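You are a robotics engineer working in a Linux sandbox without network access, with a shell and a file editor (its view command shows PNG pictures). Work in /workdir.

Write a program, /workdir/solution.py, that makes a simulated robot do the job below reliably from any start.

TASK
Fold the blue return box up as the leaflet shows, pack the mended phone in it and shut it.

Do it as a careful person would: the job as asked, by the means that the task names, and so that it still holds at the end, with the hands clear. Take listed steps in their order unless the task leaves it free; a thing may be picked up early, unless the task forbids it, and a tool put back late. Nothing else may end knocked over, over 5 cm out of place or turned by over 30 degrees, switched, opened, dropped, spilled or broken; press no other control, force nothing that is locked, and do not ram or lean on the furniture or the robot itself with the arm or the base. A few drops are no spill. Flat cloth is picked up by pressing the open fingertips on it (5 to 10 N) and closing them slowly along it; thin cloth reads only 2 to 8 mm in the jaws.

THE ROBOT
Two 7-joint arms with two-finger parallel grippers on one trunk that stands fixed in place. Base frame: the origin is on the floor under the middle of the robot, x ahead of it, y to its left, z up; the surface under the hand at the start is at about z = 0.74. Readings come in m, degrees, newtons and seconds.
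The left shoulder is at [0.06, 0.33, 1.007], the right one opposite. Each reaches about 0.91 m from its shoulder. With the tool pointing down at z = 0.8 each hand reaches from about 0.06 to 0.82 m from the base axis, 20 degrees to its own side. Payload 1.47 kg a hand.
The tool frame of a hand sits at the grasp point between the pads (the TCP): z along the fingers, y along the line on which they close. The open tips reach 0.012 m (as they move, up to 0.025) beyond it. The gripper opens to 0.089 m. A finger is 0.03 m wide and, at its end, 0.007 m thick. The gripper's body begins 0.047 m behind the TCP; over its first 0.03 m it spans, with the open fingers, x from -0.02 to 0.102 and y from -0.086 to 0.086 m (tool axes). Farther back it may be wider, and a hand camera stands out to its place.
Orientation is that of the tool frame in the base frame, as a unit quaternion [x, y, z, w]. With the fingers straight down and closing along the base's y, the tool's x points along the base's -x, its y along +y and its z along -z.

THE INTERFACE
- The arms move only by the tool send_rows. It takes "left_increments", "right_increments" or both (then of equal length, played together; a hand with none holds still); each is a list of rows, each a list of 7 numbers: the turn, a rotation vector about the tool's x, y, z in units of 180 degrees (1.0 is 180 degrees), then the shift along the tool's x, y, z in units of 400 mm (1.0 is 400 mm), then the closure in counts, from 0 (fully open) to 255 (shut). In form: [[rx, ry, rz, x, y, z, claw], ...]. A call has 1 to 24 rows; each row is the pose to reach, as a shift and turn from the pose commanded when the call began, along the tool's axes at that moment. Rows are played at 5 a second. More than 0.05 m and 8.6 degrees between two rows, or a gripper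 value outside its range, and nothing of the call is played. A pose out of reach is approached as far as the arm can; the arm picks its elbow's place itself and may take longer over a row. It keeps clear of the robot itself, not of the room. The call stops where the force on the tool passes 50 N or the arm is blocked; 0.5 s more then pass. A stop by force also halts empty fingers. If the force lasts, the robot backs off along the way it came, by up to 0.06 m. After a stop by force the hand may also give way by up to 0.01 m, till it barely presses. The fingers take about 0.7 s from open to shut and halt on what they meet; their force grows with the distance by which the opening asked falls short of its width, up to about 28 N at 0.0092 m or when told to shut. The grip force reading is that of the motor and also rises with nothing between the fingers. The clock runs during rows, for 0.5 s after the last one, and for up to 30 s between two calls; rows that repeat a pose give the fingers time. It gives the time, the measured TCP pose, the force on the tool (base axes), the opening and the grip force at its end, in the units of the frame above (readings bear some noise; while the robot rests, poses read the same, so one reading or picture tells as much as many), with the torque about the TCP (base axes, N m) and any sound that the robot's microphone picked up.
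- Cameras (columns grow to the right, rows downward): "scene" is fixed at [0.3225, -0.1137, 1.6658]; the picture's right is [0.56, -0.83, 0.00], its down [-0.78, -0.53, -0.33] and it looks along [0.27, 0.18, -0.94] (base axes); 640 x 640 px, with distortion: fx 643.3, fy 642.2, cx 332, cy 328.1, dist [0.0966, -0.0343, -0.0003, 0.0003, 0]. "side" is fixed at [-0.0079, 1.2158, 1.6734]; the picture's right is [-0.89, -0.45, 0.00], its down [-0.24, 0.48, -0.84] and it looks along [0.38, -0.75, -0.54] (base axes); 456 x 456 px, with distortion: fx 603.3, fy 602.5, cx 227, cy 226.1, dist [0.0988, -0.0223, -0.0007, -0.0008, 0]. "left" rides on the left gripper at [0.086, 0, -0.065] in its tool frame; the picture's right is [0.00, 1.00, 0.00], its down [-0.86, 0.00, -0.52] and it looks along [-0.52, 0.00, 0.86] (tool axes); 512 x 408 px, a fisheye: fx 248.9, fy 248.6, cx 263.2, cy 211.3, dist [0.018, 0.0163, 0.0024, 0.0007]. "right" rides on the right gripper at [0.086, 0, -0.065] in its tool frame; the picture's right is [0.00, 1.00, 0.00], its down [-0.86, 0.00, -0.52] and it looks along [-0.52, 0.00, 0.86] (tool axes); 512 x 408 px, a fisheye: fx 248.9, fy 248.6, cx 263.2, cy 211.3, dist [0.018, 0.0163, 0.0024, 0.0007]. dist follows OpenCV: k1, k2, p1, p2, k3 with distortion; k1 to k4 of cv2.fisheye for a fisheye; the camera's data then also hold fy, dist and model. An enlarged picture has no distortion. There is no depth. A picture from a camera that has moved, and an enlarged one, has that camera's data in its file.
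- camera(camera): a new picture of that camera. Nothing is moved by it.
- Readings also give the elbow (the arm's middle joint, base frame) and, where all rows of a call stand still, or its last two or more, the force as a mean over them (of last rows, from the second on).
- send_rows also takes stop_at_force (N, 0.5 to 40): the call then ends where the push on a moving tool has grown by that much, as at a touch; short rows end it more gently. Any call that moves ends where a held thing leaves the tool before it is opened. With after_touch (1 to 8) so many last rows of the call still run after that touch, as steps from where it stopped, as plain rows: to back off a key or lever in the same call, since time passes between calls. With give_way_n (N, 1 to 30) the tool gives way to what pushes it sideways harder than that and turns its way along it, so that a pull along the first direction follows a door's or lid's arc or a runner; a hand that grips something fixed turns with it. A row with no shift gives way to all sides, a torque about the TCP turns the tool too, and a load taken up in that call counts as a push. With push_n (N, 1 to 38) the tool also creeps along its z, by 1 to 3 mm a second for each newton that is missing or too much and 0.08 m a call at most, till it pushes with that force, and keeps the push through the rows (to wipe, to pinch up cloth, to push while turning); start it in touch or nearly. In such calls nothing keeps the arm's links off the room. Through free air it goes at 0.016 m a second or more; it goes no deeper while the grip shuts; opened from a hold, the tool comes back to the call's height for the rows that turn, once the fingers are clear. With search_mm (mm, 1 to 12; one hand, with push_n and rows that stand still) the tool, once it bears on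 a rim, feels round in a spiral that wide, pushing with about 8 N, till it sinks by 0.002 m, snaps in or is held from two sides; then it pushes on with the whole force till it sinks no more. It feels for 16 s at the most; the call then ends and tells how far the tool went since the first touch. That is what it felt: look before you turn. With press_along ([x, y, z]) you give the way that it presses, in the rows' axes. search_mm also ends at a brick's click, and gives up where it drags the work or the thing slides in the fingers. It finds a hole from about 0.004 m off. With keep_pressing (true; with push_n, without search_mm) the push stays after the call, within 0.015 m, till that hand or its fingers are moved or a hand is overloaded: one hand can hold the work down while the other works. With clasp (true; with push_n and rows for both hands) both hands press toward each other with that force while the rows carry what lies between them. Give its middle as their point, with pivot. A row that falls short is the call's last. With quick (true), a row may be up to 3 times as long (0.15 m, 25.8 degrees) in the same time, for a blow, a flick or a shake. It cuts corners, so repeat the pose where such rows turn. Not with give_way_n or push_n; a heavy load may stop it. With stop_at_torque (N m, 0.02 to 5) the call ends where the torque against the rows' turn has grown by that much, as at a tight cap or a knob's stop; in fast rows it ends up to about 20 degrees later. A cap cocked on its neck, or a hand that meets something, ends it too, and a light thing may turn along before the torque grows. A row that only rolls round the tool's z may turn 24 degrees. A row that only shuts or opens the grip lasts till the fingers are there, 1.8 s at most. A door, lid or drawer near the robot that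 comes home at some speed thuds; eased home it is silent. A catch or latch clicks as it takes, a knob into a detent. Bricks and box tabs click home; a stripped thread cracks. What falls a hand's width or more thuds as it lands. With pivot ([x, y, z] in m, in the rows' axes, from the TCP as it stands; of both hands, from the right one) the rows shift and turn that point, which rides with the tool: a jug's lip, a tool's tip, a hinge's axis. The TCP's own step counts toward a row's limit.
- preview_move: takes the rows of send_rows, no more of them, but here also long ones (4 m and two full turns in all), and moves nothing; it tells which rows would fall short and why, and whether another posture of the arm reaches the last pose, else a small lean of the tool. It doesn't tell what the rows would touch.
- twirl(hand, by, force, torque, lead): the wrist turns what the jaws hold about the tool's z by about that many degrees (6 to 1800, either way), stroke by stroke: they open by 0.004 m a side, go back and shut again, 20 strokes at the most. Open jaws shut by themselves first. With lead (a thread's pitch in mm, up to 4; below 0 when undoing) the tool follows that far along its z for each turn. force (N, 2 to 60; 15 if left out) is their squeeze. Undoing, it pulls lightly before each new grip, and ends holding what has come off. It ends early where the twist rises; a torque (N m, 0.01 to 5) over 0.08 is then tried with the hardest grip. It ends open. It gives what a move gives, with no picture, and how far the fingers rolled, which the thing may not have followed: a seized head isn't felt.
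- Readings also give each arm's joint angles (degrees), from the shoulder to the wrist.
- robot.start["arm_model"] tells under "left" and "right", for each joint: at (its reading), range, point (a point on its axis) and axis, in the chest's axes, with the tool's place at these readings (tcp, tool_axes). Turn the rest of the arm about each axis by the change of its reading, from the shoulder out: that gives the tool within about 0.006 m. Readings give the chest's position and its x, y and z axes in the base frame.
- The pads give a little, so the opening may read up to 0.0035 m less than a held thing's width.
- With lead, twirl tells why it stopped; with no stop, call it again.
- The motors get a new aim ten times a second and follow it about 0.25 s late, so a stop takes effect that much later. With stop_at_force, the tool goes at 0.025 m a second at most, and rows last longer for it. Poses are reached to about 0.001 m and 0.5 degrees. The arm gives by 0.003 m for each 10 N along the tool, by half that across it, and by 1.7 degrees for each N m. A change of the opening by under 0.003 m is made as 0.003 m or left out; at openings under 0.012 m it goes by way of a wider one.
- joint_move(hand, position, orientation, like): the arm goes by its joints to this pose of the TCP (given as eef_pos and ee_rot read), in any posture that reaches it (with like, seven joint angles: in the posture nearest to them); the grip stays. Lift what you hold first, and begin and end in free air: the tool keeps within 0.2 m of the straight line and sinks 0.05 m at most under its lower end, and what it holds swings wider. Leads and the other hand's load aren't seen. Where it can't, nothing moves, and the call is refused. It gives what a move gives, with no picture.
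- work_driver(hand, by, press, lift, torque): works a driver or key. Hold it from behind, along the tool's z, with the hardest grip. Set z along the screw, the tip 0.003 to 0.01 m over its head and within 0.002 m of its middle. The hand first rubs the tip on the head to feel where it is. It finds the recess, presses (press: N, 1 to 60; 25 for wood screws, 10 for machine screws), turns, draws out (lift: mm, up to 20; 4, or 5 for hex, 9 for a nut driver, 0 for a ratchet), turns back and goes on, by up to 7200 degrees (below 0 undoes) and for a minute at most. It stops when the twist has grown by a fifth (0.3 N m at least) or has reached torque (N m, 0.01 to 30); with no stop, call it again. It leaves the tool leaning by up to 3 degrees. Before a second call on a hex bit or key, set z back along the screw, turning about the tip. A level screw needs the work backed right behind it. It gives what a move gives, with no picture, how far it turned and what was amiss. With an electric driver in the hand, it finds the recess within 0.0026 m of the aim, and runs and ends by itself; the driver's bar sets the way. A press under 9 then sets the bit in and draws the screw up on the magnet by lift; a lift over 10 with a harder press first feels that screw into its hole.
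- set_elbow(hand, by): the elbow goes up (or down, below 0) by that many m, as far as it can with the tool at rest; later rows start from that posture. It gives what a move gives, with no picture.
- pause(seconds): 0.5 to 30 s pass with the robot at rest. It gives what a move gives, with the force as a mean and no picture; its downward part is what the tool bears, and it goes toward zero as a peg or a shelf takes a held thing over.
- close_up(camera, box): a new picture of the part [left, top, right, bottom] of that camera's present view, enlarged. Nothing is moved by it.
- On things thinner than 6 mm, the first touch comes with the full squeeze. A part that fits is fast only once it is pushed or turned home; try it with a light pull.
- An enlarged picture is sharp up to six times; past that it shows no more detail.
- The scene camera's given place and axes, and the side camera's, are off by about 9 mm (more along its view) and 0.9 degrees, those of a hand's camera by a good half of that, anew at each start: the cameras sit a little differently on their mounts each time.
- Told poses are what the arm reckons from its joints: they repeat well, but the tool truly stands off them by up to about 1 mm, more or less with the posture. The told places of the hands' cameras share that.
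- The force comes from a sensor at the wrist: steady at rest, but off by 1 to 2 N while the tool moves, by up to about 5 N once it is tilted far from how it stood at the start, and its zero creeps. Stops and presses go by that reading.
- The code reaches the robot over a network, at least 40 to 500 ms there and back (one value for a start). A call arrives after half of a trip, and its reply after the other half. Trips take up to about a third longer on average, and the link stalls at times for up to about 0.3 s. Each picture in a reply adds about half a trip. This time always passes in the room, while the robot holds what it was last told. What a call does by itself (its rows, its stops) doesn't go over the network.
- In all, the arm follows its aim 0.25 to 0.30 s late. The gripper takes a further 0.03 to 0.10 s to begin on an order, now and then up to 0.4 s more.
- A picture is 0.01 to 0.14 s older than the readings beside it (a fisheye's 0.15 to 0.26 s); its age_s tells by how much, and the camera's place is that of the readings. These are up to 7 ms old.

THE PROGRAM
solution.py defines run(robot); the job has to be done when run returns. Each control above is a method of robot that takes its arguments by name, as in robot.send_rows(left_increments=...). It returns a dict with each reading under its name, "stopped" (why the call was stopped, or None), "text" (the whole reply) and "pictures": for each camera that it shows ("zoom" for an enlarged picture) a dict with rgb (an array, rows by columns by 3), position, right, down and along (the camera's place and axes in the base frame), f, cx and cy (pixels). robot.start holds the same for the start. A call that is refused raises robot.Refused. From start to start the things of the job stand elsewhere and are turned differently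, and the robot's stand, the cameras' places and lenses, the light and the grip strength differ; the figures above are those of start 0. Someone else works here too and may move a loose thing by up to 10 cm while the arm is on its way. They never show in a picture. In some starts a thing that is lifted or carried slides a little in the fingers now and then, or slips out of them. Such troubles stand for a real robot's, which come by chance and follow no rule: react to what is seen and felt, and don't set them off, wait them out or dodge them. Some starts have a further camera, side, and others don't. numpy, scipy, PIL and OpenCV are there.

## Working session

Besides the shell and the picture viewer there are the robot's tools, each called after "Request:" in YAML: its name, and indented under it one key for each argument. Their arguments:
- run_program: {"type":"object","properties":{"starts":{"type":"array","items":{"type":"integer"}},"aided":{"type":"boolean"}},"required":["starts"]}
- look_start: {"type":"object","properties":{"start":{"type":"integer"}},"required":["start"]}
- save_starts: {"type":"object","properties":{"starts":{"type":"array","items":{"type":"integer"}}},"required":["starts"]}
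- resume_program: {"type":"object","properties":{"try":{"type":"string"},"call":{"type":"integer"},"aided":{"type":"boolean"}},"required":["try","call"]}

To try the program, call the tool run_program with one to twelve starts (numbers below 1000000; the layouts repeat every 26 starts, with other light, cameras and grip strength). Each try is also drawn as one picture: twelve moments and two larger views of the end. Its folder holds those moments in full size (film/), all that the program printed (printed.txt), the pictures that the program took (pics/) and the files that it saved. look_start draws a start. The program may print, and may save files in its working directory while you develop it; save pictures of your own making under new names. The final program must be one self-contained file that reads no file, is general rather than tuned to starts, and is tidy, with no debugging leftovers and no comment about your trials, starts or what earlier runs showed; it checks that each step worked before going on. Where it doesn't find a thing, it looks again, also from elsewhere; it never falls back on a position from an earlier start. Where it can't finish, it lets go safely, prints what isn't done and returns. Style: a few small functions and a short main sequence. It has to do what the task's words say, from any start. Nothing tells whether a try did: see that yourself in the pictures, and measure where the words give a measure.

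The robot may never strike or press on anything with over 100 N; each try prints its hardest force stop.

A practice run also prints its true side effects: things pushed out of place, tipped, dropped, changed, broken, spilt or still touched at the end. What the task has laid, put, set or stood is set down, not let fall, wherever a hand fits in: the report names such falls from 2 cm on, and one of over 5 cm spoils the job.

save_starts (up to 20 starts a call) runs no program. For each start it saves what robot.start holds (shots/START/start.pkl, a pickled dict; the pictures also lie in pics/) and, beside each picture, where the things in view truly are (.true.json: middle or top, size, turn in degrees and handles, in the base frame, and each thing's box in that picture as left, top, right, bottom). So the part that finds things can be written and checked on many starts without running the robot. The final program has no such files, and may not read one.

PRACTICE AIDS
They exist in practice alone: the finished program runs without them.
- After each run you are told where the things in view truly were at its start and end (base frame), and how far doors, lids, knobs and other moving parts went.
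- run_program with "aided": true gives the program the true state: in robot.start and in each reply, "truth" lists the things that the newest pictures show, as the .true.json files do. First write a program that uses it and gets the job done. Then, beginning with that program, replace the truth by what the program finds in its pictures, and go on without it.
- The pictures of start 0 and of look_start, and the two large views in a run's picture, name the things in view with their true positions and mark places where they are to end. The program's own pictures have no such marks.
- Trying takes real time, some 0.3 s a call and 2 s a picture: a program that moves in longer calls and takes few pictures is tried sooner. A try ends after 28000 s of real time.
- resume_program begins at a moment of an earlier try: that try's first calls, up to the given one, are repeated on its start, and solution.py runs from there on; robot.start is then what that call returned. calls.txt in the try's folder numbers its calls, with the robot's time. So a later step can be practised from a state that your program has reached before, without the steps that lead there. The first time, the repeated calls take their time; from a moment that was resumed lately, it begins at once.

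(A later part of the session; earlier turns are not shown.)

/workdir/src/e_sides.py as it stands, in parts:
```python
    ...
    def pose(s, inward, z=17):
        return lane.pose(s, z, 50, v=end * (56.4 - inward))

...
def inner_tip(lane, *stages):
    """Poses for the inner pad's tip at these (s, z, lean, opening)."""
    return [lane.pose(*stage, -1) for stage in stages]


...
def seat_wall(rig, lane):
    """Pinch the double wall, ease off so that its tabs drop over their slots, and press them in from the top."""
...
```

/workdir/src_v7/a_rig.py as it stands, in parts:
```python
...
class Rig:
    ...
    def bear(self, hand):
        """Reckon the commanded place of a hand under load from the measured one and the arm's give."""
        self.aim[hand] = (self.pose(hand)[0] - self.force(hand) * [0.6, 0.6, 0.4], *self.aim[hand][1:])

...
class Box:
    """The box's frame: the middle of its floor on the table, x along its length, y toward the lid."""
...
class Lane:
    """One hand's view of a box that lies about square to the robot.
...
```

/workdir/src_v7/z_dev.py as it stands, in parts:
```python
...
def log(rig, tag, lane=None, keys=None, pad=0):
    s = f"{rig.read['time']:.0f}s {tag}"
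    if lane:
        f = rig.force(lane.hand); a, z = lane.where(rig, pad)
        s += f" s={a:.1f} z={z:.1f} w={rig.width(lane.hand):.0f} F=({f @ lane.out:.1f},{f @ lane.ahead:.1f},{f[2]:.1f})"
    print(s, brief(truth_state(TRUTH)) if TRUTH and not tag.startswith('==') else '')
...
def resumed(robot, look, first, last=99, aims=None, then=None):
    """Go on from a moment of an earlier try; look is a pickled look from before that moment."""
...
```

```bash
cd /workdir && cat src/z_dev.py && cat mk.sh && cat dev/x1.py dev/x2.py && cat src/y_main.py
```

```text
# ---- dev helpers
np.set_printoptions(suppress=True, precision=1, linewidth=160)
TRUTH = {}; K = None
import builtins, pickle, inspect
_log = open('log.txt', 'w', buffering=1)
def print(*a, **k):
    builtins.print(*a, **k, file=_log)
    if str(a[0]).startswith(('Not done', 'The box')): builtins.print(*a, **k)
_trace = open('trace.txt', 'w', buffering=1)
SHORT = STATE[:6] + [''.join(w[0] for w in n.split()) for n in NAMES[1:]]
_note = Rig.note
def _noted(self, reply):
    for t in reply.get('truth', []) or []:
        TRUTH[t['name'].replace('blue return box ', '')] = t
    if reply.get('stopped') and 'as much as was asked' not in reply['stopped']:
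        print('  STOP', reply['stopped'][:130 if 'left the tool' not in reply['stopped'] else 58], *([reply['left_ft_force'], reply['right_ft_force']] if 'limit' in reply['stopped'] else []))
    _trace.write(' '.join(f'{x:.0f}' for x in [reply['time'], *[v for h in SIDE for v in (*(1000 * np.array(reply[h + '_eef_pos'])), *(1000 * np.array(reply[h + '_elbow'])), *reply[h + '_joint angles'])]]) + '\n')
    if reply.get('heard'): print('  HEARD', repr(reply['heard']))
    return _note(self, reply)
Rig.note = _noted
def truth_state(T):
    t = T['blue return box']; s = np.r_[1000 * np.array(t['centre'][:2]), TABLE, t['yaw'], t['tilt'], 0, [T[n]['now'] if n in T else 0 for n in NAMES[1:]]]
    if t['tilt'] > 1 and 'back wall' in T: s[:2] = (np.array(T['back wall']['pivot']) * 1000 - turn(UP, t['yaw']) @ [0, 56.4, 0])[:2]
    return s
def brief(s): return f'[{s[0]:.0f},{s[1]:.0f},{wrap(s[3]):.0f}] ' + ' '.join(f'{n}={a:.0f}' for n, a in list(zip(SHORT, s))[4:] if abs(a) > 3)
def errs(s):
    if not TRUTH: return ''
    t = truth_state(TRUTH); e = s - t
    return f'| err ({e[0]:.1f},{e[1]:.1f},{wrap(e[3]):.1f}) ' + ' '.join(f'{n}={a:.0f}/{b:.0f}' for n, a, b in list(zip(SHORT, s, t))[4:] if abs(a - b) > 5)
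def log(rig, tag, lane=None, keys=None, pad=0):
    s = f"{rig.read['time']:.0f}s {tag}"
    if lane:
        f = rig.force(lane.hand); a, z = lane.where(rig, pad)
        s += f" s={a:.1f} z={z:.1f} w={rig.width(lane.hand):.0f} F=({f @ lane.out:.1f},{f @ lane.ahead:.1f},{f[2]:.1f})"
    print(s, brief(truth_state(TRUTH)) if TRUTH and not tag.startswith('==') else '')
_look, _box, _phone, _calibrate, _count = Eyes.look, Eyes.box, Eyes.phone, Eyes.calibrate, [0]
def _looked(self, cameras=CAMERAS):
    self.views = views = _look(self, cameras)
    pics = {v.camera: dict(v.lens, rgb=cv2.imencode('.png', v.lens['rgb'])[1]) for v in views}
    pickle.dump(dict(tag='<'.join(f.function for f in inspect.stack(0)[1:5] if f.function[0] != '_'), pics=pics, truth=dict(TRUTH), time=self.rig.read['time'],
                     state=self.state.copy(), changes=list(self.changes), mounts=dict(self.mounts), casts=self.casts, lay=self.lay), open(f'look{_count[0]:03d}.pkl', 'wb')); _count[0] += 1
    return views
def _boxed(self):
    n = _count[0]; b = _box(self)
    if _count[0] > n: print(f'{self.rig.read["time"]:.0f}s LOOK{n} {share(self.views, b.state):.2f}', brief(b.state), errs(b.state))
    return b
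def _phoned(self):
    p = _phone(self); t = TRUTH.get('mended phone')
    print(f'{self.rig.read["time"]:.0f}s PHONE{_count[0] - 1}', p[0][:2], f'{wrap(p[1], 180):.0f}', *(['| err', p[0][:2] - 1000 * np.array(t['centre'][:2]), f'{wrap(p[1] - t["yaw"] - 90, 180):.0f}'] if t else []))
    return p
def _calibrated(self):
    _calibrate(self); print(f'{self.rig.read["time"]:.0f}s == CALIB{_count[0]}', brief(self.state), errs(self.state), 'lay', self.lay[:2])
Eyes.look, Eyes.box, Eyes.phone, Eyes.calibrate = _looked, _boxed, _phoned, _calibrated


def resumed(robot, look, first, last=99, aims=None, then=None):
    """Go on from a moment of an earlier try; look is a pickled look from before that moment."""
    d = pickle.load(open(look, 'rb')); rig = Rig(robot); robot.start.setdefault('pictures', {}).update({c: dict(p, rgb=cv2.imdecode(p['rgb'], 1)) for c, p in pickle.load(open(look, 'rb'))['pics'].items()}); eyes = Eyes(rig)
    eyes.state, eyes.changes, eyes.mounts, eyes.lay = d['state'], d['changes'], d['mounts'], d['lay']
    eyes.casts = d.get('casts', eyes.casts)
    for h, w in (aims or {}).items(): rig.aim[h] = (*rig.pose(h), w)
    try:
        if then: then(rig, eyes)
        for i, step in enumerate(plan(rig, eyes)):
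            if first <= i <= last: see_to(rig, eyes, *step)
    except Trouble as t:
        withdraw(rig); print('Not done:', t)
#!/bin/sh
cd /workdir; cat src/[a-y]_*.py src/z_dev.py "$@" > solution.py; python3 -m py_compile solution.py

def run(robot):
    rig = Rig(robot); hand = 'right'
    rig.aim['left'] = (*rig.pose('left'), 0); rig.bear('left'); rig.aim['right'] = (*rig.pose('right'), 0)
    p, R = rig.pose(hand)
    skew = np.degrees(np.arctan2(R[1, 0], R[0, 0]))
    ref = Lane(Box(0, 0, 90 + skew), hand, -12).pose(210, 18, 35)[0]
    lane = Lane(Box(*(p - ref)[:2], 90 + skew), hand, -12)
    print(lane.box.centre, skew, p - ref)
    log(rig, 'begin', lane, K)
    rig.go(hand, *[lane.pose(s, z, 35) for s, z in ((187, 9), (178, 22), (156, 39), (130, 55), (113, 61), (98, 62))], step=12)
    log(rig, 'rising', lane, K, -1)
    along = rig.aim[hand][1][:, 2]
    rig.go(hand, *[rig.aim[hand]] * 10, push_n=20, along=along, keep_pressing=True)
    log(rig, 'peak', lane, K, -1)
    s, z = lane.where(rig)
    rig.go(hand, *inner_tip(lane, (s, z, 20, 0), *[(s - 2, z - 2, 5, 0)] * 5), swing=4, push_n=20, along=along)
    log(rig, 'corner', lane, K, -1)
    rig.bear(hand)
    rig.go(hand, *inner_tip(lane, (84, 49, 0, 0), (82, 50, -8, 8), (80, 51, -8, 32), (78, 50, -4, 54), (77, 49, 12, 54)), step=4, gape=5)
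    log(rig, 'open', lane, K, -1)
    rig.bear(hand)
    roll_wall(rig, lane); press_top(rig, lane); log(rig, 'end', lane, K)

def run(robot):
    rig = Rig(robot)
    print('at start', rig.read['right_ft_force'], rig.read['left_ft_force'], rig.tips('right'), rig.width('right'), rig.read.get('heard'))
    log(rig, 'now', Lane(Box(474.4, 65.2, 89.74), 'right'), K)
    rig.note(robot.pause(seconds=0.5)); log(rig, 'now', Lane(Box(474.4, 65.2, 89.74), 'right'), K)
    for c in ('right', 'scene', 'left'):
        with suppress(Exception): robot.camera(camera=c)


def plan(rig, eyes):
    """The steps of the job in order: what each is for, how to tell that it is done, and how to do it."""
    lay = eyes.lay[0]
    near, far = np.clip(500, lay - 83, lay - 53), np.clip(500, lay - 83, lay + 10)
    endways, lengthways = Box(far, 65, 90), Box(far, 0, 0)

    def folded(name, angle):
        return lambda: eyes.box().angles[name] > angle

    def locked(hand, clicks):
        return lambda: eyes.box().angles[part(hand, 'outer wall')] > 75 and rig.clicks >= clicks

    yield 'moving the phone out of the way', lambda: is_clear(eyes.phone()), clear_phone, near
    yield 'sliding the blank into place', lambda: is_square(eyes.box(), near), square_up, near
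    yield 'raising the front wall', folded('front wall', 80), raise_front
    yield 'raising the back wall', folded('back wall', 68), raise_back
    yield 'turning the box', lambda: is_at(eyes.box(), endways), turn_by_front, endways
    for hand in ('right', 'left'):
        yield 'locking a side wall', locked(hand, rig.clicks + 2), fold_side, hand
    for hand in ('left', 'right'):
        yield 'folding a wing of the lid', folded(part(hand, 'lid wing'), 72), fold_wing, hand
    yield 'bending the flap', folded('tuck flap', 35), bend_flap
    yield 'turning the box back', lambda: is_at(eyes.box(), lengthways), turn_by_side, lengthways
    yield 'packing the phone', lambda: is_packed(eyes.phone(), eyes.box()), pack_phone
    yield 'shutting the box', folded('lid', 86), shut_box


def see_to(rig, eyes, what, done, act, *arguments):
    """Do a step till it is seen to be done, with the hands drawn back after each try."""
    reason = 'it did not hold'
    for tries in range(5):
        try:
            if done():
                log(rig, f'== {what} ({tries})', None, K)
                return
            if tries < 4:
                act(rig, eyes, *arguments)
        except (Trouble, rig.robot.Refused) as trouble:
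            log(rig, f'TROUBLE {trouble}', None, K)
            reason = trouble
        withdraw(rig)
    raise Trouble(f'{what} ({reason}) and all that comes after it')


def run(robot):
    rig = Rig(robot)
    eyes = Eyes(rig)
    try:
        eyes.calibrate()
        for step in plan(rig, eyes):
            see_to(rig, eyes, *step)
        print('The box is folded and shut, with the phone in it.')
    except (Trouble, robot.Refused) as trouble:
        withdraw(rig)
        print('Not done:', trouble)
```

```bash
cd /workdir && diff src_v7/e_sides.py src/e_sides.py; for f in a_rig b_blank b_eyes c_place d_fold f_pack y_main; do diff -q src_v7/$f.py src/$f.py; done; cat src/a_rig.py
```

```text
56c56
<     """With the outer finger behind the outer wall, roll the inner wall down over the ears and pinch it home."""
---
>     """With the outer finger behind the outer wall, roll the inner wall down over the ears."""
65a66,70
> 
> 
> def seat_wall(rig, lane):
>     """Pinch the double wall, ease off so that its tabs drop over their slots, and press them in from the top."""
>     hand = lane.hand
68c73,75
<     rig.go(hand, lane.pose(95, 11, 0, 36), gape=6)
---
>     rig.go(hand, *[lane.pose(96.5, 11, 0, 13)] * 2, *[lane.pose(96.5, 7, 0, 13)] * 2, step=3)
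>     log(rig, 'eased', lane, K)
>     rig.go(hand, lane.pose(96, 9, 0, 36), gape=6)
71,75c78
< 
< 
< def press_top(rig, lane):
<     """Press a rolled side wall down square, so that its tabs sit in the floor."""
<     rig.go(lane.hand, lane.pose(91, 66), *[lane.pose(91, 42)] * 3, step=5)
---
>     rig.go(hand, lane.pose(91, 66), *[lane.pose(91, 42)] * 3, step=5)
77c80
<     rig.go(lane.hand, lane.pose(95, 66))
---
>     rig.go(hand, lane.pose(95, 66))
110a114,115
>     if box.angles[outer] > 30:
>         eyes.expect({outer: 51, top: 50, inner: 62})      # a wall that is not locked may spring open now
134c139,141
<     press_top(rig, lane)
---
>     else:
>         rig.go(hand, lane.pose(95, 75, 0, 36), lane.pose(95, 11, 0, 36), step=15)
>     seat_wall(rig, lane)
import re
from contextlib import suppress

import cv2
import numpy as np
from scipy.spatial.transform import Rotation

TABLE = 740.0                      # all lengths are in mm, all angles in degrees
UP = np.array([0.0, 0.0, 1.0])
SIDE = {'left': 1, 'right': -1}
OTHER = {'left': 'right', 'right': 'left'}
WIDE = 88.8
MIDDLE = np.array([0.0, 45.0, 0.0])      # of the flat blank, in the box's frame
UNDER_SHOULDER = np.array([60.0, -330.0, TABLE])


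class Trouble(Exception):
    """A move or a step did not work."""


def sin(a):
    return np.sin(np.radians(a))


def cos(a):
    return np.cos(np.radians(a))


def wrap(a, period=360):
    return (a + period / 2) % period - period / 2


def turn(axis, angle):
    return Rotation.from_rotvec(np.asarray(axis, float) * np.radians(angle)).as_matrix()


def pointing_down(heading):
    """Tool axes with the fingers down and the hand camera toward this heading."""
    return turn(UP, heading) @ np.diag([1.0, -1.0, -1.0])


def reach(width):
    """How far the fingertips stand beyond the TCP at this opening."""
    return np.interp(width, [0, 10, 20, 40, 60, 75, WIDE], [24.6, 25.1, 25.2, 24.1, 20.9, 16.8, 12.1])


def tips_at(point, axes, width):
    """The pose (TCP, axes, opening) with the middle of the fingertips at this point."""
    return np.asarray(point, float) - axes[:, 2] * reach(width), axes, width


class Rig:
    """The two arms, driven by absolute poses."""

    def __init__(self, robot):
        self.robot, self.aim, self.clicks = robot, {}, 0
        self.note(robot.start)
        for hand in SIDE:
            self.aim[hand] = (*self.pose(hand), self.width(hand) * (self.width(hand) > 2))

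    def note(self, reply):
        self.read = reply
        self.clicks += str(reply.get('heard')).count('click')
        return reply

    def pose(self, hand):
        return 1000 * np.array(self.read[hand + '_eef_pos']), Rotation.from_quat(self.read[hand + '_ee_rot']).as_matrix()

    def width(self, hand):
        return 1000 * self.read[hand + '_gripper_width']

    def force(self, hand):
        return np.array(self.read[hand + '_ft_force'])

    def tips(self, hand):
        point, axes = self.pose(hand)
        return point + axes[:, 2] * reach(self.width(hand))

    def settle(self, hand):
        self.aim[hand] = (*self.pose(hand), self.aim[hand][2])

    def bear(self, hand):
        """Reckon the commanded place of a hand under load from the measured one and the arm's give."""
        self.aim[hand] = (self.pose(hand)[0] - self.force(hand) * [0.6, 0.6, 0.4], *self.aim[hand][1:])

    def steps(self, hand, way, step, swing, gape):
        out, (p0, r0, w0) = [], self.aim[hand]
        for p, r, w in way:
            spin = Rotation.from_matrix(r0.T @ r).as_rotvec()
            n = int(max(np.linalg.norm(p - p0) / step, np.degrees(np.linalg.norm(spin)) / swing, abs(w - w0) / gape)) + 1
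            out += [(p0 + (p - p0) * k, r0 @ Rotation.from_rotvec(spin * k).as_matrix(), w0 + (w - w0) * k)
                    for k in np.arange(1, n + 1) / n]
            p0, r0, w0 = p, r, w
        return out

    def rows(self, hand, poses):
        p0, r0, _ = self.aim[hand]
        return [[*(Rotation.from_matrix(r0.T @ r).as_rotvec() / np.pi).tolist(), *(r0.T @ (p - p0) / 400).tolist(),
                 float(np.clip(255 * (1 - w / WIDE), 0, 255))] for p, r, w in poses]

    def move(self, ways, step=35, swing=8, gape=25, along=-UP, laden=False, **options):
        """Run each hand through its poses; gives the reason if the move ended early, and raises if it ran into something.

        Card that snaps away from the pads is reported as lost; that stops only a laden move."""
        while True:
            runs = {hand: self.steps(hand, way, step, swing, gape) for hand, way in ways.items()}
            count = done = min(max(map(len, runs.values())), 24)
            part = {hand: (run + run[-1:] * count)[:count] for hand, run in runs.items()}
            if 'push_n' in options:
                options['press_along'] = (self.aim[next(iter(ways))][1].T @ along).tolist()
            stop = self.note(self.robot.send_rows(**{h + '_increments': self.rows(h, p) for h, p in part.items()}, **options))['stopped']
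            for hand in part:
                self.aim[hand] = part[hand][-1]
            if stop and 'left the tool' in stop and not laden:
                done, stop = int(re.search(r'row (\d+)', stop).group(1)), None
            for hand in part:
                if self.read['stopped']:
                    self.aim[hand] = (*self.pose(hand), part[hand][done - 1][2])
                elif 'push_n' in options:
                    self.aim[hand] = (self.pose(hand)[0], *part[hand][-1][1:])
            if stop and re.search('blocked|its limit', stop):
                raise Trouble('an arm ran into something')
            if stop or not self.read['stopped'] and all(len(run) <= done for run in runs.values()):
                return stop
            ways = {hand: run[done:] or run[-1:] for hand, run in runs.items()}

    def go(self, hand, *way, **options):
        return self.move({hand: way}, **options)

    def shifted(self, hand, by, width=None):
        point, axes, opening = self.aim[hand]
        return point + by, axes, opening if width is None else width

    def rest(self, hand):
        """Stand still in free air for a steady reading."""
        self.go(hand, *[self.aim[hand]] * 2)
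        self.settle(hand)

    def rise(self, hands, by):
        """Lift the hands off whatever they press on."""
        ways = {hand: [self.shifted(hand, UP * by)] for hand in hands}
        for _ in range(2):
            self.move(ways, step=20)
            for hand in hands:
                self.settle(hand)

    def heading(self, hand):
        """Where the hand camera points, counted along the wrist's free range."""
        axes = self.aim[hand][1]
        upright = Rotation.align_vectors([-UP], [axes[:, 2]])[0].apply(axes[:, 0])
        middle = -20 * SIDE[hand]
        return middle + wrap(np.degrees(np.arctan2(upright[1], upright[0])) - middle)

    def swing(self, hand, point, heading, width):
        """Poses that take the fingertips to a point while the wrist turns to a heading."""
        start, begin = self.aim[hand][0], self.heading(hand)
        goal = tips_at(point, pointing_down(heading), width)[0]
        n = int(abs(heading - begin) / 45) + 1
        return [(start + (goal - start) * k, pointing_down(begin + (heading - begin) * k), width)
                for k in np.arange(1, n + 1) / n]


class Box:
    """The box's frame: the middle of its floor on the table, x along its length, y toward the lid."""

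    def __init__(self, x, y, yaw, state=()):
        self.centre, self.yaw, self.axes = np.array([x, y, TABLE]), yaw, turn(UP, yaw)
        self.state, self.angles = state, dict(zip(STATE, state))

    def height(self, point):
        """How far this point of the flat blank is off the table."""
        return CARD.place(self.state, [point])[0, 2] - TABLE

    def at(self, points):
        return self.centre + np.asarray(points, float) @ self.axes.T

    def local(self, points):
        return (np.asarray(points, float) - self.centre) @ self.axes


class Lane:
    """One hand's view of a box that lies about square to the robot.

    s runs from the box's middle out to the hand's own side, v away from the robot and z up."""

    def __init__(self, box, hand, v=0, skew=None):
        self.box, self.hand, self.v = box, hand, v
        self.skew = wrap(box.yaw, 90) if skew is None else skew
        self.ahead = turn(UP, self.skew)[:, 0]
        self.out = SIDE[hand] * turn(UP, self.skew)[:, 1]

    def pose(self, s, z, lean=0, width=0, pad=0, v=None, pitch=0):
        """Fingertips at (s, z), the tool leaning outward; pad +1 or -1 puts the outer or inner pad there."""
        axes = turn(np.cross(UP, self.ahead), pitch) @ turn(np.cross(UP, self.out), lean) @ pointing_down(self.skew)
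        across = -axes[:, 1] * SIDE[self.hand]
        point = self.box.centre + self.out * s + self.ahead * (self.v if v is None else v) + UP * z
        return tips_at(point - across * pad * width / 2, axes, width)

    def crosswise(self, s, z, lean, width, v):
        """Like pose, with the jaws closing along v and the hand camera inward."""
        axes = turn(np.cross(UP, self.out), lean) @ pointing_down(self.skew - 90 * SIDE[self.hand])
        return tips_at(self.box.centre + self.out * s + self.ahead * v + UP * z, axes, width)

    def tilted(self, pose, angle, about=(-56.4, 49.8)):
        """A pose swung toward the robot about a hinge that runs along s through (v, z)."""
        hinge, axes = self.box.centre + self.ahead * about[0] + UP * about[1], turn(np.cross(self.ahead, UP), angle)
        return hinge + axes @ (pose[0] - hinge), axes @ pose[1], pose[2]

    def where(self, rig, pad=0):
        """(s, z) of the fingertips as measured."""
        point = rig.tips(self.hand) - rig.pose(self.hand)[1][:, 1] * SIDE[self.hand] * pad * rig.width(self.hand) / 2
        return (point - self.box.centre) @ self.out, point[2] - TABLE


def resting_place(hand):
    return np.array([450, 230 * SIDE[hand], TABLE + 230])


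def park(rig, shoulder, depth=500):
    """Set both arms' postures at their resting places.

    The right shoulder is turned so that the elbow keeps off the room's wall in the work to come at this depth."""
    shoulder = float(shoulder + 0.13 * (depth - 500))
    for hand, like in (('left', [-26, -18, 36, 127, 11, 68, 5]), ('right', [shoulder, -14, 13.5 - 0.9 * shoulder, 127, 2, 67, 14])):
        point, axes, _ = tips_at(resting_place(hand), pointing_down(0), 0)
        rig.note(rig.robot.joint_move(hand=hand, position=(point / 1000).tolist(), like=like,
                                      orientation=Rotation.from_matrix(axes).as_quat().tolist()))
        rig.settle(hand)


def at_work(rig):
    return [hand for hand in SIDE if np.linalg.norm(rig.tips(hand) - resting_place(hand)) > 20]


def withdraw(rig):
    """Let go, back off and bring both hands to their resting places."""
    hands = at_work(rig)
    for hand in hands:
        with suppress(Trouble):
            gripping = rig.width(hand) > rig.aim[hand][2] + 1.5
            if gripping:
                rig.go(hand, rig.shifted(hand, 0, 62), gape=10)
            if rig.tips(hand)[2] < TABLE + 200:
                rig.go(hand, rig.shifted(hand, -(100 if gripping else 50) * rig.aim[hand][1][:, 2]), step=25)
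                rig.settle(hand)
    if hands:
        with suppress(Trouble):
            rig.move({hand: rig.swing(hand, [*rig.tips(hand)[:2], TABLE + 230], rig.heading(hand), rig.aim[hand][2]) for hand in hands})
            rig.move({hand: rig.swing(hand, resting_place(hand), 0, 0) for hand in hands})
    for hand in hands:
        rig.settle(hand)
```

```bash
cd /workdir && sed -n 225,300p runs/114_start208/calls.txt | cut -c1-160; grep -n "rolled\|closing\|closed\|pressed\|HEARD\|half\|astride\|LOOK3[0-9]" runs/114_start208/log.txt | cut -c1-220 | head -60
```

```text
225 313.8 s camera
226 313.9 s camera
227 315.2 s joint_move
228 316.7 s joint_move
229 319.7 s send_rows
230 323.1 s send_rows
231 326.6 s send_rows
232 328.0 s send_rows
233 329.7 s send_rows
234 330.7 s pause
235 330.8 s camera
236 331.0 s camera
237 331.1 s camera
238 334.1 s send_rows
239 338.5 s send_rows
240 344.1 s pause
241 347.6 s send_rows
242 350.0 s send_rows
243 354.0 s send_rows
244 359.6 s pause
245 363.1 s send_rows
246 364.2 s pause
247 364.3 s camera
248 364.4 s camera
249 364.5 s camera
250 367.4 s send_rows
251 368.5 s send_rows
252 370.1 s send_rows
253 372.0 s send_rows
254 373.2 s send_rows
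255 374.4 s send_rows
256 378.5 s send_rows
257 380.9 s send_rows
258 382.0 s pause
259 382.1 s camera
260 382.2 s camera
261 382.3 s camera
262 384.3 s send_rows
263 388.0 s send_rows
264 390.6 s send_rows
265 393.7 s send_rows
266 397.7 s send_rows
267 399.1 s send_rows
268 401.2 s send_rows
269 403.1 s send_rows
270 406.4 s send_rows
271 407.8 s send_rows
272 410.4 s send_rows
273 411.7 s send_rows
274 414.1 s send_rows
275 415.1 s send_rows
276 418.8 s send_rows
277 420.2 s send_rows
278 421.5 s send_rows
279 423.7 s send_rows
280 426.8 s send_rows
281 427.9 s pause
282 427.9 s camera
283 428.1 s camera
284 428.2 s camera
285 429.6 s joint_move
286 430.7 s joint_move
287 433.0 s send_rows
288 434.6 s send_rows
289 437.3 s send_rows
290 438.7 s send_rows
291 439.8 s pause
292 439.9 s camera
293 440.1 s camera
294 440.2 s camera
295 443.3 s send_rows
296 447.5 s send_rows
297 453.1 s pause
298 456.5 s send_rows
299 459.0 s send_rows
300 462.8 s send_rows
52:314s LOOK30 0.65 [523,61,90] fw=87 bw=76 l=-21 lfe=-15 rfe=-15 | err (1.3,-1.5,-0.4) 
54:323s astride s=83.2 z=17.7 w=50 F=(1.2,1.0,1.2) [522,63,90] fw=88 bw=75 l=-21 lfe=-15 rfe=-15
56:331s LOOK31 0.61 [526,64,89] fw=88 bw=90 l=-21 lfe=-15 rfe=-15 | err (1.6,-0.3,-0.6) 
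61:364s LOOK32 0.70 [527,64,89] fw=83 bw=89 l=-20 lfe=77 lbe=83 rfe=-15 | err (1.9,-0.3,-0.5) 
67:382s LOOK33 0.64 [527,65,89] fw=83 bw=90 l=-21 lfe=78 lbe=83 low=10 lwt=11 liw=17 rfe=-15 | err (1.3,-1.1,-0.5) lwt=11/22 liw=17/6
72:399s astride s=73.9 z=46.3 w=32 F=(0.1,-0.6,2.1) [525,65,90] fw=84 bw=90 l=-21 lfe=89 lbe=89 low=87 lwt=90 liw=14 rfe=-15
73:401s half s=59.2 z=23.4 w=44 F=(-0.2,0.1,2.9) [525,65,90] fw=86 bw=90 l=-21 lfe=90 lbe=90 low=90 lwt=99 liw=28 rfe=-15
74:403s rolled s=69.7 z=8.7 w=34 F=(-1.8,-0.2,1.8) [525,64,89] fw=86 bw=90 l=-21 lfe=90 lbe=90 low=90 lwt=99 liw=52 rfe=-15
75:406s closing s=95.3 z=9.6 w=15 F=(-1.2,-0.4,-1.1) [525,63,90] fw=86 bw=90 l=-21 lfe=89 lbe=90 low=89 lwt=73 liw=99 rfe=-15
76:408s closed s=96.4 z=9.9 w=9 F=(2.0,0.6,-1.9) [525,64,90] fw=86 bw=90 l=-21 lfe=90 lbe=90 low=90 lwt=70 liw=110 rfe=-15
78:  HEARD 'click, click'
79:414s pressed s=90.0 z=49.7 w=0 F=(2.5,-5.2,14.2) [526,65,90] fw=86 bw=90 l=-21 lfe=90 lbe=90 low=90 lwt=88 liw=92 rfe=-15
80:428s LOOK34 0.64 [528,63,90] fw=88 bw=89 l=-20 lfe=90 lbe=90 low=88 lwt=93 liw=90 rfe=-16 | err (2.8,-1.7,-0.2) lwt=93/88
83:440s LOOK35 0.65 [528,61,89] fw=88 bw=89 l=-20 lfe=90 lbe=90 low=91 lwt=93 liw=90 rfe=-14 | err (1.2,-2.8,-0.6) lwt=93/88
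88:473s LOOK36 0.69 [528,63,89] fw=88 bw=89 l=-20 lfe=90 lbe=90 low=90 lwt=93 liw=90 rfe=85 rbe=83 | err (1.4,-1.5,-0.6) lwt=93/88
95:492s LOOK37 0.73 [529,61,90] fw=88 bw=89 l=-20 lfe=90 lbe=90 low=90 lwt=93 liw=90 rfe=85 rbe=83 row=12 rwt=10 riw=17 | err (1.6,-1.8,-0.5) lwt=93/88 rwt=10/20 riw=17/8
100:510s astride s=74.4 z=47.1 w=32 F=(0.6,0.7,1.3) [526,65,90] fw=88 bw=90 l=-21 lfe=90 lbe=90 low=90 lwt=88 liw=93 rfe=89 rbe=89 row=86 rwt=88 riw=16
101:513s half s=60.4 z=23.0 w=44 F=(-1.7,0.8,1.7) [526,65,90] fw=88 bw=90 l=-21 lfe=90 lbe=90 low=90 lwt=88 liw=93 rfe=90 rbe=90 row=90 rwt=99 riw=28
102:514s rolled s=69.2 z=10.4 w=35 F=(-0.7,0.6,2.9) [526,65,90] fw=88 bw=90 l=-21 lfe=90 lbe=90 low=90 lwt=88 liw=93 rfe=90 rbe=90 row=90 rwt=99 riw=47
103:516s closing s=96.0 z=9.8 w=16 F=(-0.5,0.7,-0.4) [526,65,90] fw=88 bw=90 l=-21 lfe=90 lbe=90 low=90 lwt=88 liw=93 rfe=89 rbe=89 row=89 rwt=74 riw=97
104:518s closed s=97.4 z=10.3 w=9 F=(2.5,0.8,-0.6) [526,64,90] fw=88 bw=90 l=-21 lfe=90 lbe=90 low=90 lwt=88 liw=93 rfe=90 rbe=90 row=90 rwt=70 riw=110
106:  HEARD 'click, click'
107:523s pressed s=90.4 z=49.1 w=0 F=(0.7,-3.8,13.8) [527,64,90] fw=88 bw=90 l=-21 lfe=90 lbe=90 low=90 lwt=88 liw=92 rfe=90 rbe=90 row=90 rwt=90 riw=90
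108:535s LOOK38 0.61 [532,62,89] fw=93 bw=87 l=-18 lfe=90 lbe=90 low=89 lwt=93 liw=90 rfe=90 rbe=90 row=88 rwt=90 riw=89 | err (5.6,-2.3,-0.6) lwt=93/88
110:543s astride s=34.2 z=146.5 w=62 F=(-0.1,0.2,0.5) [526,64,90] fw=89 bw=90 l=-21 lfe=90 lbe=90 low=89 lwt=88 liw=92 rfe=90 rbe=90 row=89 rwt=90 riw=89
114:577s LOOK39 0.62 [538,58,89] fw=90 bw=89 l=-17 lfe=90 lbe=90 low=89 lwt=93 liw=90 rfe=90 rbe=90 row=88 rwt=90 riw=88 rlw=88 | err (3.5,-2.7,-0.0) lwt=93/88
116:586s astride s=34.7 z=144.3 w=62 F=(-0.5,0.1,0.5) [534,61,89] fw=89 bw=90 l=-19 lfe=90 lbe=90 low=89 lwt=88 liw=92 rfe=90 rbe=90 row=89 rwt=90 riw=89 rlw=88
123:638s astride s=35.2 z=163.2 w=62 F=(-0.5,0.5,0.6) [539,60,89] fw=90 bw=90 l=-18 lfe=90 lbe=90 low=90 lwt=88 liw=93 llw=84 rfe=90 rbe=90 row=89 rwt=90 riw=89 rlw=88
```

```bash
cd /workdir && cat > dev/x1.py <<'EOF'

def run(robot):
    def then(rig, eyes):
        hand = 'right'
        rig.aim['left'] = (*rig.pose('left'), 0); rig.bear('left')
        lane = Lane(Box(527.3, 64.0, 89.3), hand, -12)
        rig.aim[hand] = inner_tip(lane, (89, 10, 0, 12))[0]
        log(rig, 'begin', lane, K)
        seat_wall(rig, lane)
        log(rig, 'end', lane, K)
    resumed(robot, '/workdir/runs/114_start208/look033.pkl', 99, 99, None, then)
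EOF
./mk.sh dev/x1.py
```

```text
(no output)
```

Request:
resume_program:
  try: "114_start208"
  call: 270
  aided: true

```text
start 208: the program ran to its end; ended at 414 s after 6 calls; force stops 0; side effects: return box back is still touched; return box right back ear is still touched; picture: runs/118_start208/film.png
truly, at the start (base frame, m): blue return box middle [0.636, 0.031, 0.741], turned 55.0 degrees; mended phone middle [0.594, -0.205, 0.748], turned 69.0 degrees; blue return box inside top [0.633, 0.033, 0.743], turned 55.0 degrees; blue return box left inner wall middle [0.536, -0.114, 0.741], turned to 0.0 degrees (shut 90.0, open 0.0); blue return box tuck flap middle [0.443, 0.165, 0.741], turned to -0.0 degrees (shut 90.0, open 0.0); blue return box left lid wing middle [0.444, 0.037, 0.741], turned to 0.0 degrees (shut 90.0, open 0.0); blue return box left wall top middle [0.551, -0.092, 0.741], turned to 0.0 degrees (shut 90.0, open 0.0); blue return box lid middle [0.505, 0.122, 0.741], turned to -0.0 degrees (shut 90.0, open 0.0); blue return box left outer wall middle [0.567, -0.07, 0.741], turned to 0.0 degrees (shut 90.0, open 0.0); blue return box left back ear middle [0.503, -0.022, 0.741], turned to 0.0 degrees (shut 90.0, open 0.0); blue return box left front ear middle [0.634, -0.112, 0.741], turned to -0.0 degrees (shut 90.0, open 0.0); blue return box back wall middle [0.57, 0.077, 0.741], turned to -0.0 degrees (shut 90.0, open 0.0); blue return box right lid wing middle [0.563, 0.208, 0.741], turned to 0.0 degrees (shut 90.0, open 0.0); blue return box right back ear middle [0.639, 0.174, 0.741], turned to 0.0 degrees (shut 90.0, open 0.0)
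truly, at the end (base frame, m): blue return box middle [0.525, 0.068, 0.742], turned 90.0 degrees; mended phone middle [0.54, -0.296, 0.748], turned 90.0 degrees; blue return box inside top [0.521, 0.068, 0.743], turned 90.0 degrees; blue return box right back ear middle [0.468, 0.187, 0.764], turned to -0.0 degrees (shut 90.0, open 0.0); blue return box left wall top middle [0.524, -0.028, 0.789], turned to 92.8 degrees (shut 90.0, open 0.0); blue return box left inner wall middle [0.524, -0.024, 0.766], turned to 86.4 degrees (shut 90.0, open 0.0); blue return box left outer wall middle [0.524, -0.031, 0.766], turned to 89.4 degrees (shut 90.0, open 0.0); blue return box left back ear middle [0.492, -0.027, 0.764], turned to 89.5 degrees (shut 90.0, open 0.0); blue return box right outer wall middle [0.525, 0.19, 0.742], turned to 0.6 degrees (shut 90.0, open 0.0); blue return box left lid wing middle [0.448, -0.036, 0.843], turned to 0.4 degrees (shut 90.0, open 0.0); blue return box left front ear middle [0.556, -0.028, 0.764], turned to 89.5 degrees (shut 90.0, open 0.0); blue return box right lid wing middle [0.448, 0.172, 0.843], turned to -0.7 degrees (shut 90.0, open 0.0); blue return box right wall top middle [0.525, 0.218, 0.742], turned to -0.0 degrees (shut 90.0, open 0.0); blue return box back wall middle [0.468, 0.068, 0.766], turned to 89.7 degrees (shut 90.0, open 0.0); blue return box right inner wall middle [0.525, 0.244, 0.742], turned to -0.0 degrees (shut 90.0, open 0.0); blue return box lid middle [0.449, 0.068, 0.841], turned to -20.3 degrees (shut 90.0, open 0.0)
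truly, parts that move: blue return box left inner wall turns from 90 (shut) to 0 (open) degrees: 0 at the start, 0 to 110.4 on the way, 86.4 at the end; blue return box tuck flap turns from 90 (shut) to 0 (open) degrees: -0 at the start, -0 to 2.1 on the way, 0.3 at the end; blue return box left lid wing turns from 90 (shut) to 0 (open) degrees: 0 at the start, 0 to 0.5 on the way, 0.4 at the end; blue return box left wall top turns from 90 (shut) to 0 (open) degrees: 0 at the start, 0 to 99.2 on the way, 92.8 at the end; blue return box lid turns from 90 (shut) to 0 (open) degrees: -0 at the start, -43.1 to 9.5 on the way, -20.3 at the end; blue return box left outer wall turns from 90 (shut) to 0 (open) degrees: 0 at the start, 0 to 90.6 on the way, 89.4 at the end; blue return box left back ear turns from 90 (shut) to 0 (open) degrees: 0 at the start, -0.5 to 144.7 on the way, 89.5 at the end; blue return box left front ear turns from 90 (shut) to 0 (open) degrees: -0 at the start, -53.7 to 139.8 on the way, 89.5 at the end
```

```bash
cd /workdir && cat runs/118_start208/log.txt | cut -c1-220; grep -n "closing\|closed\|free\|pressed\|HEARD" runs/114_start2*/log.txt | cut -c1-200 | awk -F: '{print $1":"$3}' | sed 's/runs.114_start//; s/.log.txt//; s/fw=.*l=-[0-9]*//' | grep -v "^$" | head -90
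```

```text
404s begin s=91.1 z=3.4 w=16 F=(0.9,1.0,-0.2) [524,66,89] fw=91 bw=90 lfe=90 lbe=90 low=89 lwt=72 liw=100
406s closed s=92.4 z=3.4 w=9 F=(2.8,1.3,-0.8) [524,67,89] fw=91 bw=90 lfe=90 lbe=90 low=90 lwt=70 liw=110
407s eased s=91.5 z=2.5 w=12 F=(0.6,-0.9,3.6) [524,68,90] fw=91 bw=90 lfe=90 lbe=90 low=90 lwt=79 liw=100
410s free s=90.5 z=63.1 w=36 F=(-0.3,-0.2,-0.3) [524,68,90] fw=91 bw=90 l=-20 lfe=90 lbe=90 low=90 lwt=80 liw=99
  HEARD 'click, click'
413s pressed s=84.8 z=48.2 w=0 F=(3.9,-6.9,20.5) [525,68,90] fw=91 bw=90 l=-20 lfe=90 lbe=90 low=90 lwt=94 liw=87
414s end s=90.5 z=59.6 w=0 F=(-0.2,-0.1,0.4) [525,68,90] fw=91 bw=90 l=-20 lfe=90 lbe=90 low=89 lwt=93 liw=86
208:406s closing s=95.3 z=9.6 w=15 F=(-1.2,-0.4,-1.1) [525,63,90]  lfe=89 lbe=90 low=89 lwt=73 liw=99 rfe=-15
208:408s closed s=96.4 z=9.9 w=9 F=(2.0,0.6,-1.9) [525,64,90]  lfe=90 lbe=90 low=90 lwt=70 liw=110 rfe=-15
208:412s free s=95.7 z=69.9 w=36 F=(-0.0,0.1,0.0) [525,64,90]  lfe=90 lbe=90 low=90 lwt=79 liw=100 rfe=-15
208:  HEARD 'click, click'
208:414s pressed s=90.0 z=49.7 w=0 F=(2.5,-5.2,14.2) [526,65,90]  lfe=90 lbe=90 low=90 lwt=88 liw=92 rfe=-15
208:516s closing s=96.0 z=9.8 w=16 F=(-0.5,0.7,-0.4) [526,65,90]  lfe=90 lbe=90 low=90 lwt=88 liw=93 rfe=89 rbe=89 row=89 rwt=74 riw=97
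208:518s closed s=97.4 z=10.3 w=9 F=(2.5,0.8,-0.6) [526,64,90]  lfe=90 lbe=90 low=90 lwt=88 liw=93 rfe=90 rbe=90 row=90 rwt=70 riw=110
208:521s free s=95.7 z=70.4 w=36 F=(-0.2,0.7,-0.1) [526,64,90]  lfe=90 lbe=90 low=90 lwt=88 liw=92 rfe=90 rbe=90 row=90 rwt=79 riw=100
208:  HEARD 'click, click'
208:523s pressed s=90.4 z=49.1 w=0 F=(0.7,-3.8,13.8) [527,64,90]  lfe=90 lbe=90 low=90 lwt=88 liw=92 rfe=90 rbe=90 row=90 rwt=90 riw=90
209:467s closing s=96.2 z=9.2 w=14 F=(1.4,0.2,-0.9) [531,63,90]  lfe=89 lbe=90 low=89 lwt=71 liw=103 rfe=-24
209:469s closed s=97.3 z=9.5 w=9 F=(2.4,0.8,-1.6) [531,64,90]  lfe=90 lbe=90 low=90 lwt=70 liw=110 rfe=-24
209:473s free s=95.3 z=70.3 w=36 F=(0.1,-0.1,0.1) [531,64,90]  lfe=90 lbe=90 low=90 lwt=79 liw=100 rfe=-24
209:  HEARD 'click, click'
209:476s pressed s=89.8 z=49.7 w=0 F=(1.4,-4.1,12.9) [531,64,90]  lfe=90 lbe=90 low=90 lwt=86 liw=93 rfe=-24
209:596s closing s=96.2 z=9.9 w=14 F=(0.0,-0.2,-1.5) [532,67,90]  lfe=90 lbe=90 low=90 lwt=86 liw=94 rfe=90 rbe=90 row=89 rwt=71 riw=103
209:597s closed s=96.9 z=10.0 w=9 F=(2.8,-0.5,-2.4) [532,66,90]  lfe=90 lbe=90 low=90 lwt=86 liw=94 rfe=90 rbe=90 row=90 rwt=70 riw=110
209:601s free s=95.7 z=69.8 w=36 F=(0.9,-0.5,-0.9) [531,65,90]  lfe=90 lbe=90 low=90 lwt=86 liw=94 rfe=90 rbe=90 row=90 rwt=79 riw=100
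209:  HEARD 'click, click'
209:604s pressed s=90.9 z=49.7 w=0 F=(3.1,-6.4,16.5) [532,65,90]  lfe=90 lbe=90 low=90 lwt=86 liw=94 rfe=90 rbe=90 row=90 rwt=94 riw=87
210:  HEARD 'click, click'
210:460s closing s=95.4 z=9.9 w=11 F=(0.3,-0.8,-0.2) [503,65,90]  lfe=90 lbe=90 low=90 lwt=80 liw=98 rfe=-22
210:461s closed s=95.8 z=10.4 w=9 F=(1.1,-0.9,-0.2) [503,65,91]  lfe=90 lbe=90 low=90 lwt=81 liw=99 rfe=-22
210:464s free s=95.4 z=70.3 w=36 F=(0.4,-0.6,-0.2) [503,65,90]  lfe=90 lbe=90 low=90 lwt=81 liw=98 rfe=-22
210:568s closing s=95.2 z=9.6 w=11 F=(2.3,0.0,-0.3) [502,65,91]  lfe=90 lbe=90 low=90 lwt=82 liw=98 rfe=90 rbe=90 row=90 rwt=80 riw=99
210:  HEARD 'click, click'
210:569s closed s=95.8 z=10.4 w=9 F=(3.1,0.3,-0.2) [502,64,91]  lfe=90 lbe=90 low=90 lwt=82 liw=98 rfe=90 rbe=90 row=90 rwt=81 riw=99
210:573s free s=95.0 z=70.4 w=36 F=(0.2,0.2,-0.4) [502,65,91]  lfe=90 lbe=90 low=90 lwt=82 liw=98 rfe=90 rbe=90 row=90 rwt=82 riw=98
211:403s closing s=96.1 z=9.5 w=11 F=(2.5,0.0,-0.5) [548,63,90]  lfe=90 lbe=90 low=90 lwt=80 liw=99 rfe=-13
211:  HEARD 'click, click'
211:404s closed s=96.4 z=9.4 w=9 F=(3.6,0.4,0.1) [549,63,90]  lfe=90 lbe=90 low=90 lwt=82 liw=99 rfe=-13
211:408s free s=95.0 z=70.2 w=36 F=(0.0,-0.1,-0.5) [548,62,90]  lfe=90 lbe=90 low=90 lwt=82 liw=98 rfe=-13
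211:510s closing s=94.8 z=9.5 w=12 F=(2.0,-1.2,0.1) [548,65,90]  lfe=90 lbe=90 low=90 lwt=82 liw=98 rfe=90 rbe=90 row=90 rwt=70 riw=106
211:512s closed s=94.7 z=9.7 w=9 F=(2.3,-0.8,0.1) [548,63,90]  lfe=90 lbe=90 low=90 lwt=82 liw=98 rfe=90 rbe=90 row=90 rwt=78 riw=102
211:515s free s=93.6 z=69.8 w=36 F=(-0.2,-0.6,0.4) [548,64,90]  lfe=90 lbe=90 low=90 lwt=82 liw=98 rfe=90 rbe=90 row=90 rwt=80 riw=99
211:  HEARD 'click, click'
211:518s pressed s=87.8 z=49.7 w=0 F=(-0.1,-4.2,13.7) [548,64,90]  lfe=90 lbe=90 low=90 lwt=82 liw=98 rfe=90 rbe=90 row=90 rwt=91 riw=89
213:395s closing s=95.3 z=9.6 w=12 F=(1.1,0.6,-0.3) [437,66,90]  lfe=90 lbe=90 low=90 lwt=80 liw=99 rfe=-24
213:  HEARD 'click, click'
213:396s closed s=95.9 z=9.4 w=9 F=(2.2,1.2,0.3) [437,67,90]  lfe=90 lbe=90 low=90 lwt=80 liw=100 rfe=-24
213:400s free s=95.5 z=69.8 w=36 F=(0.1,0.4,0.1) [437,66,90]  lfe=90 lbe=90 low=90 lwt=80 liw=99 rfe=-24
213:500s closing s=94.9 z=9.2 w=13 F=(0.0,0.0,-0.3) [436,68,90]  lfe=90 lbe=90 low=90 lwt=81 liw=99 rfe=90 rbe=90 row=89 rwt=71 riw=104
213:502s closed s=95.5 z=10.2 w=9 F=(2.2,-0.3,-1.5) [436,67,90]  lfe=90 lbe=90 low=90 lwt=81 liw=99 rfe=90 rbe=90 row=90 rwt=71 riw=110
213:506s free s=94.2 z=70.1 w=36 F=(0.1,0.1,0.0) [436,66,90]  lfe=90 lbe=90 low=90 lwt=81 liw=99 rfe=90 rbe=90 row=90 rwt=80 riw=99
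213:  HEARD 'click, click'
213:508s pressed s=89.2 z=49.1 w=0 F=(2.1,-6.8,19.6) [437,66,90]  lfe=90 lbe=90 low=90 lwt=81 liw=99 rfe=90 rbe=90 row=90 rwt=94 riw=87
215:486s closing s=95.9 z=9.5 w=14 F=(-1.4,-0.2,-0.3) [522,65,90]  lfe=90 lbe=90 low=89 lwt=71 liw=104 rfe=-12
215:488s closed s=96.4 z=9.8 w=10 F=(2.2,0.7,-1.3) [523,67,91]  lfe=90 lbe=90 low=90 lwt=70 liw=110 rfe=-12
215:491s free s=95.6 z=70.3 w=36 F=(-0.2,-0.5,0.1) [523,67,90]  lfe=90 lbe=90 low=90 lwt=79 liw=100 rfe=-12
215:  HEARD 'click, click'
215:494s pressed s=90.0 z=50.3 w=0 F=(2.0,-5.1,13.7) [523,67,91]  lfe=90 lbe=90 low=90 lwt=86 liw=93 rfe=-12
215:612s closing s=95.7 z=9.4 w=14 F=(2.4,-1.2,-0.1) [524,68,91]  lfe=90 lbe=90 low=90 lwt=87 liw=94 rfe=89 rbe=90 row=89 rwt=72 riw=101
215:614s closed s=96.7 z=10.3 w=9 F=(4.0,-0.8,-0.1) [524,67,91]  lfe=90 lbe=90 low=90 lwt=87 liw=94 rfe=90 rbe=90 row=90 rwt=70 riw=110
215:618s free s=95.1 z=70.0 w=36 F=(0.0,-0.6,0.8) [524,67,91]  lfe=90 lbe=90 low=90 lwt=87 liw=94 rfe=90 rbe=90 row=90 rwt=79 riw=100
215:  HEARD 'click, click'
215:621s pressed s=88.0 z=43.4 w=0 F=(-3.0,-0.7,2.7) [524,69,91]  lfe=90 lbe=90 low=90 lwt=87 liw=94 rfe=90 rbe=90 row=89 rwt=86 riw=93
221:434s closing s=95.2 z=9.2 w=14 F=(0.6,0.7,-2.5) [501,67,91]  lfe=89 lbe=90 low=89 lwt=72 liw=102 rfe=-24
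221:436s closed s=96.4 z=9.2 w=9 F=(2.1,1.2,-2.0) [501,68,91]  lfe=90 lbe=90 low=90 lwt=71 liw=109 rfe=-24
221:440s free s=95.2 z=69.9 w=36 F=(-0.0,-0.3,-1.0) [501,68,91]  lfe=90 lbe=90 low=90 lwt=79 liw=100 rfe=-24
221:  HEARD 'click, click'
221:442s pressed s=89.1 z=49.3 w=0 F=(1.3,-4.6,12.2) [501,68,91]  lfe=90 lbe=90 low=90 lwt=88 liw=92 rfe=-24
221:554s closing s=95.3 z=9.9 w=15 F=(0.9,-0.1,-1.3) [501,69,92]  lfe=90 lbe=90 low=90 lwt=89 liw=92 rfe=89 rbe=90 row=89 rwt=73 riw=100
221:556s closed s=96.9 z=9.3 w=9 F=(2.7,-0.6,-0.7) [501,68,92]  lfe=90 lbe=90 low=90 lwt=89 liw=92 rfe=90 rbe=90 row=90 rwt=71 riw=109
221:560s free s=94.7 z=69.4 w=36 F=(0.1,-0.3,-0.6) [501,68,92]  lfe=90 lbe=90 low=90 lwt=89 liw=92 rfe=90 rbe=90 row=90 rwt=80 riw=99
221:  HEARD 'click, click'
221:563s pressed s=89.4 z=48.1 w=0 F=(0.2,-4.9,13.1) [501,68,92]  lfe=90 lbe=90 low=90 lwt=89 liw=92 rfe=90 rbe=90 row=90 rwt=90 riw=90
230:453s closing s=95.5 z=9.9 w=14 F=(0.1,-0.4,-1.7) [503,65,90]  lfe=89 lbe=90 low=89 lwt=71 liw=103 rfe=-13
230:455s closed s=96.6 z=10.1 w=9 F=(2.8,0.3,-1.8) [503,66,90]  lfe=90 lbe=90 low=90 lwt=70 liw=110 rfe=-13
230:459s free s=94.2 z=70.7 w=36 F=(-0.1,-0.4,-0.2) [503,66,90]  lfe=90 lbe=90 low=90 lwt=77 liw=102 rfe=-13
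230:  HEARD 'click, click'
230:462s pressed s=88.6 z=49.9 w=0 F=(1.4,-4.4,13.3) [503,66,90]  lfe=90 lbe=90 low=90 lwt=86 liw=94 rfe=-13
230:575s closing s=96.0 z=9.8 w=10 F=(1.8,-0.7,-0.6) [504,68,91]  lfe=90 lbe=90 low=90 lwt=86 liw=94 rfe=90 rbe=90 row=90 rwt=73 riw=106
230:  HEARD 'click, click'
230:576s closed s=96.0 z=10.4 w=9 F=(2.6,-0.2,0.4) [504,68,91]  lfe=90 lbe=90 low=90 lwt=86 liw=94 rfe=90 rbe=90 row=90 rwt=81 riw=99
230:580s free s=94.6 z=70.5 w=36 F=(0.1,0.5,0.3) [503,69,91]  lfe=90 lbe=90 low=90 lwt=86 liw=94 rfe=90 rbe=90 row=90 rwt=81 riw=98
```

```bash
cd /workdir && cat dev/tri.py; ls runs/115_start2020/pics | wc -l; cat runs/115_start2020/printed.txt | head; grep -c . runs/115_start2020/calls.txt; awk '{print $1,$2,$4}' runs/115_start2020/calls.txt | sed -n 150,300p | tr '\n' ';' | sed 's/send_rows/S/g; s/camera/C/g'
```

```text
import sys
from PIL import Image
d=f'/workdir/runs/{sys.argv[1]}/pics/'
ns=[int(a) for a in sys.argv[2:]]
W=Image.new('RGB',(1432,408*len(ns)))
for i,n in enumerate(ns):
    W.paste(Image.open(f'{d}{n:03d}_scene.png').crop((110,110,450,450)).resize((408,408)),(0,i*408))
    W.paste(Image.open(f'{d}{n+1:03d}_left.png'),(408,i*408)); W.paste(Image.open(f'{d}{n+2:03d}_right.png'),(920,i*408))
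W=W.point(lambda v:int(255*(v/255)**0.75))
W.save('/workdir/dev/v.png')
246
Not done: locking a side wall (it did not hold) and all that comes after it
392
150 194.1 C;151 194.4 C;152 196.4 S;153 197.6 pause;154 197.8 C;155 198.1 C;156 198.4 C;157 199.7 S;158 203.1 S;159 204.4 S;160 205.4 S;161 206.6 pause;162 206.8 C;163 207.1 C;164 207.4 C;165 208.9 S;166 210.1 S;167 211.6 S;168 213.4 S;169 214.6 pause;170 214.7 C;171 215.1 C;172 215.3 C;173 218.2 joint_move;174 219.6 joint_move;175 222.2 S;176 224.7 S;177 227.8 S;178 229.0 S;179 230.7 S;180 232.7 S;181 234.0 S;182 238.9 S;183 241.5 S;184 242.7 pause;185 242.9 C;186 243.2 C;187 243.5 C;188 245.8 S;189 246.9 S;190 248.5 S;191 249.8 S;192 250.8 S;193 252.5 S;194 254.9 S;195 257.4 S;196 259.1 S;197 260.4 pause;198 260.6 C;199 260.9 C;200 261.2 C;201 263.1 S;202 268.0 S;203 269.4 S;204 270.5 S;205 271.6 S;206 272.9 S;207 285.6 pause;208 288.6 S;209 290.1 S;210 291.4 S;211 293.4 S;212 295.5 S;213 296.7 pause;214 297.0 C;215 297.3 C;216 297.6 C;217 299.1 joint_move;218 300.1 joint_move;219 302.8 S;220 304.2 S;221 306.5 S;222 309.1 S;223 310.3 pause;224 310.5 C;225 310.8 C;226 311.1 C;227 313.4 S;228 314.5 S;229 316.1 S;230 320.0 S;231 321.2 pause;232 321.4 C;233 321.7 C;234 322.1 C;235 325.1 S;236 330.1 S;237 331.4 S;238 332.6 S;239 333.8 S;240 334.9 S;241 347.6 pause;242 350.5 S;243 352.4 S;244 353.8 S;245 355.1 S;246 357.2 S;247 359.4 S;248 360.6 pause;249 360.7 C;250 361.1 C;251 361.4 C;252 363.0 joint_move;253 364.0 joint_move;254 367.1 S;255 368.6 S;256 371.9 S;257 375.1 S;258 377.6 S;259 379.4 S;260 380.9 S;261 384.0 S;262 385.2 pause;263 385.4 C;264 385.8 C;265 386.1 C;266 387.4 joint_move;267 389.2 joint_move;268 392.4 S;269 395.9 S;270 399.5 S;271 401.0 S;272 402.6 S;273 403.8 pause;274 404.0 C;275 404.3 C;276 404.6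 C;277 407.7 S;278 412.8 S;279 418.5 pause;280 422.9 S;281 425.4 S;282 429.6 S;283 435.3 pause;284 438.8 S;285 440.0 pause;286 440.2 C;287 440.5 C;288 440.8 C;289 444.0 S;290 445.1 S;291 446.6 S;292 448.6 S;293 449.9 S;294 451.5 S;295 455.6 S;296 458.2 S;297 459.4 pause;298 459.6 C;299 459.9 C;300 460.2 C;
```

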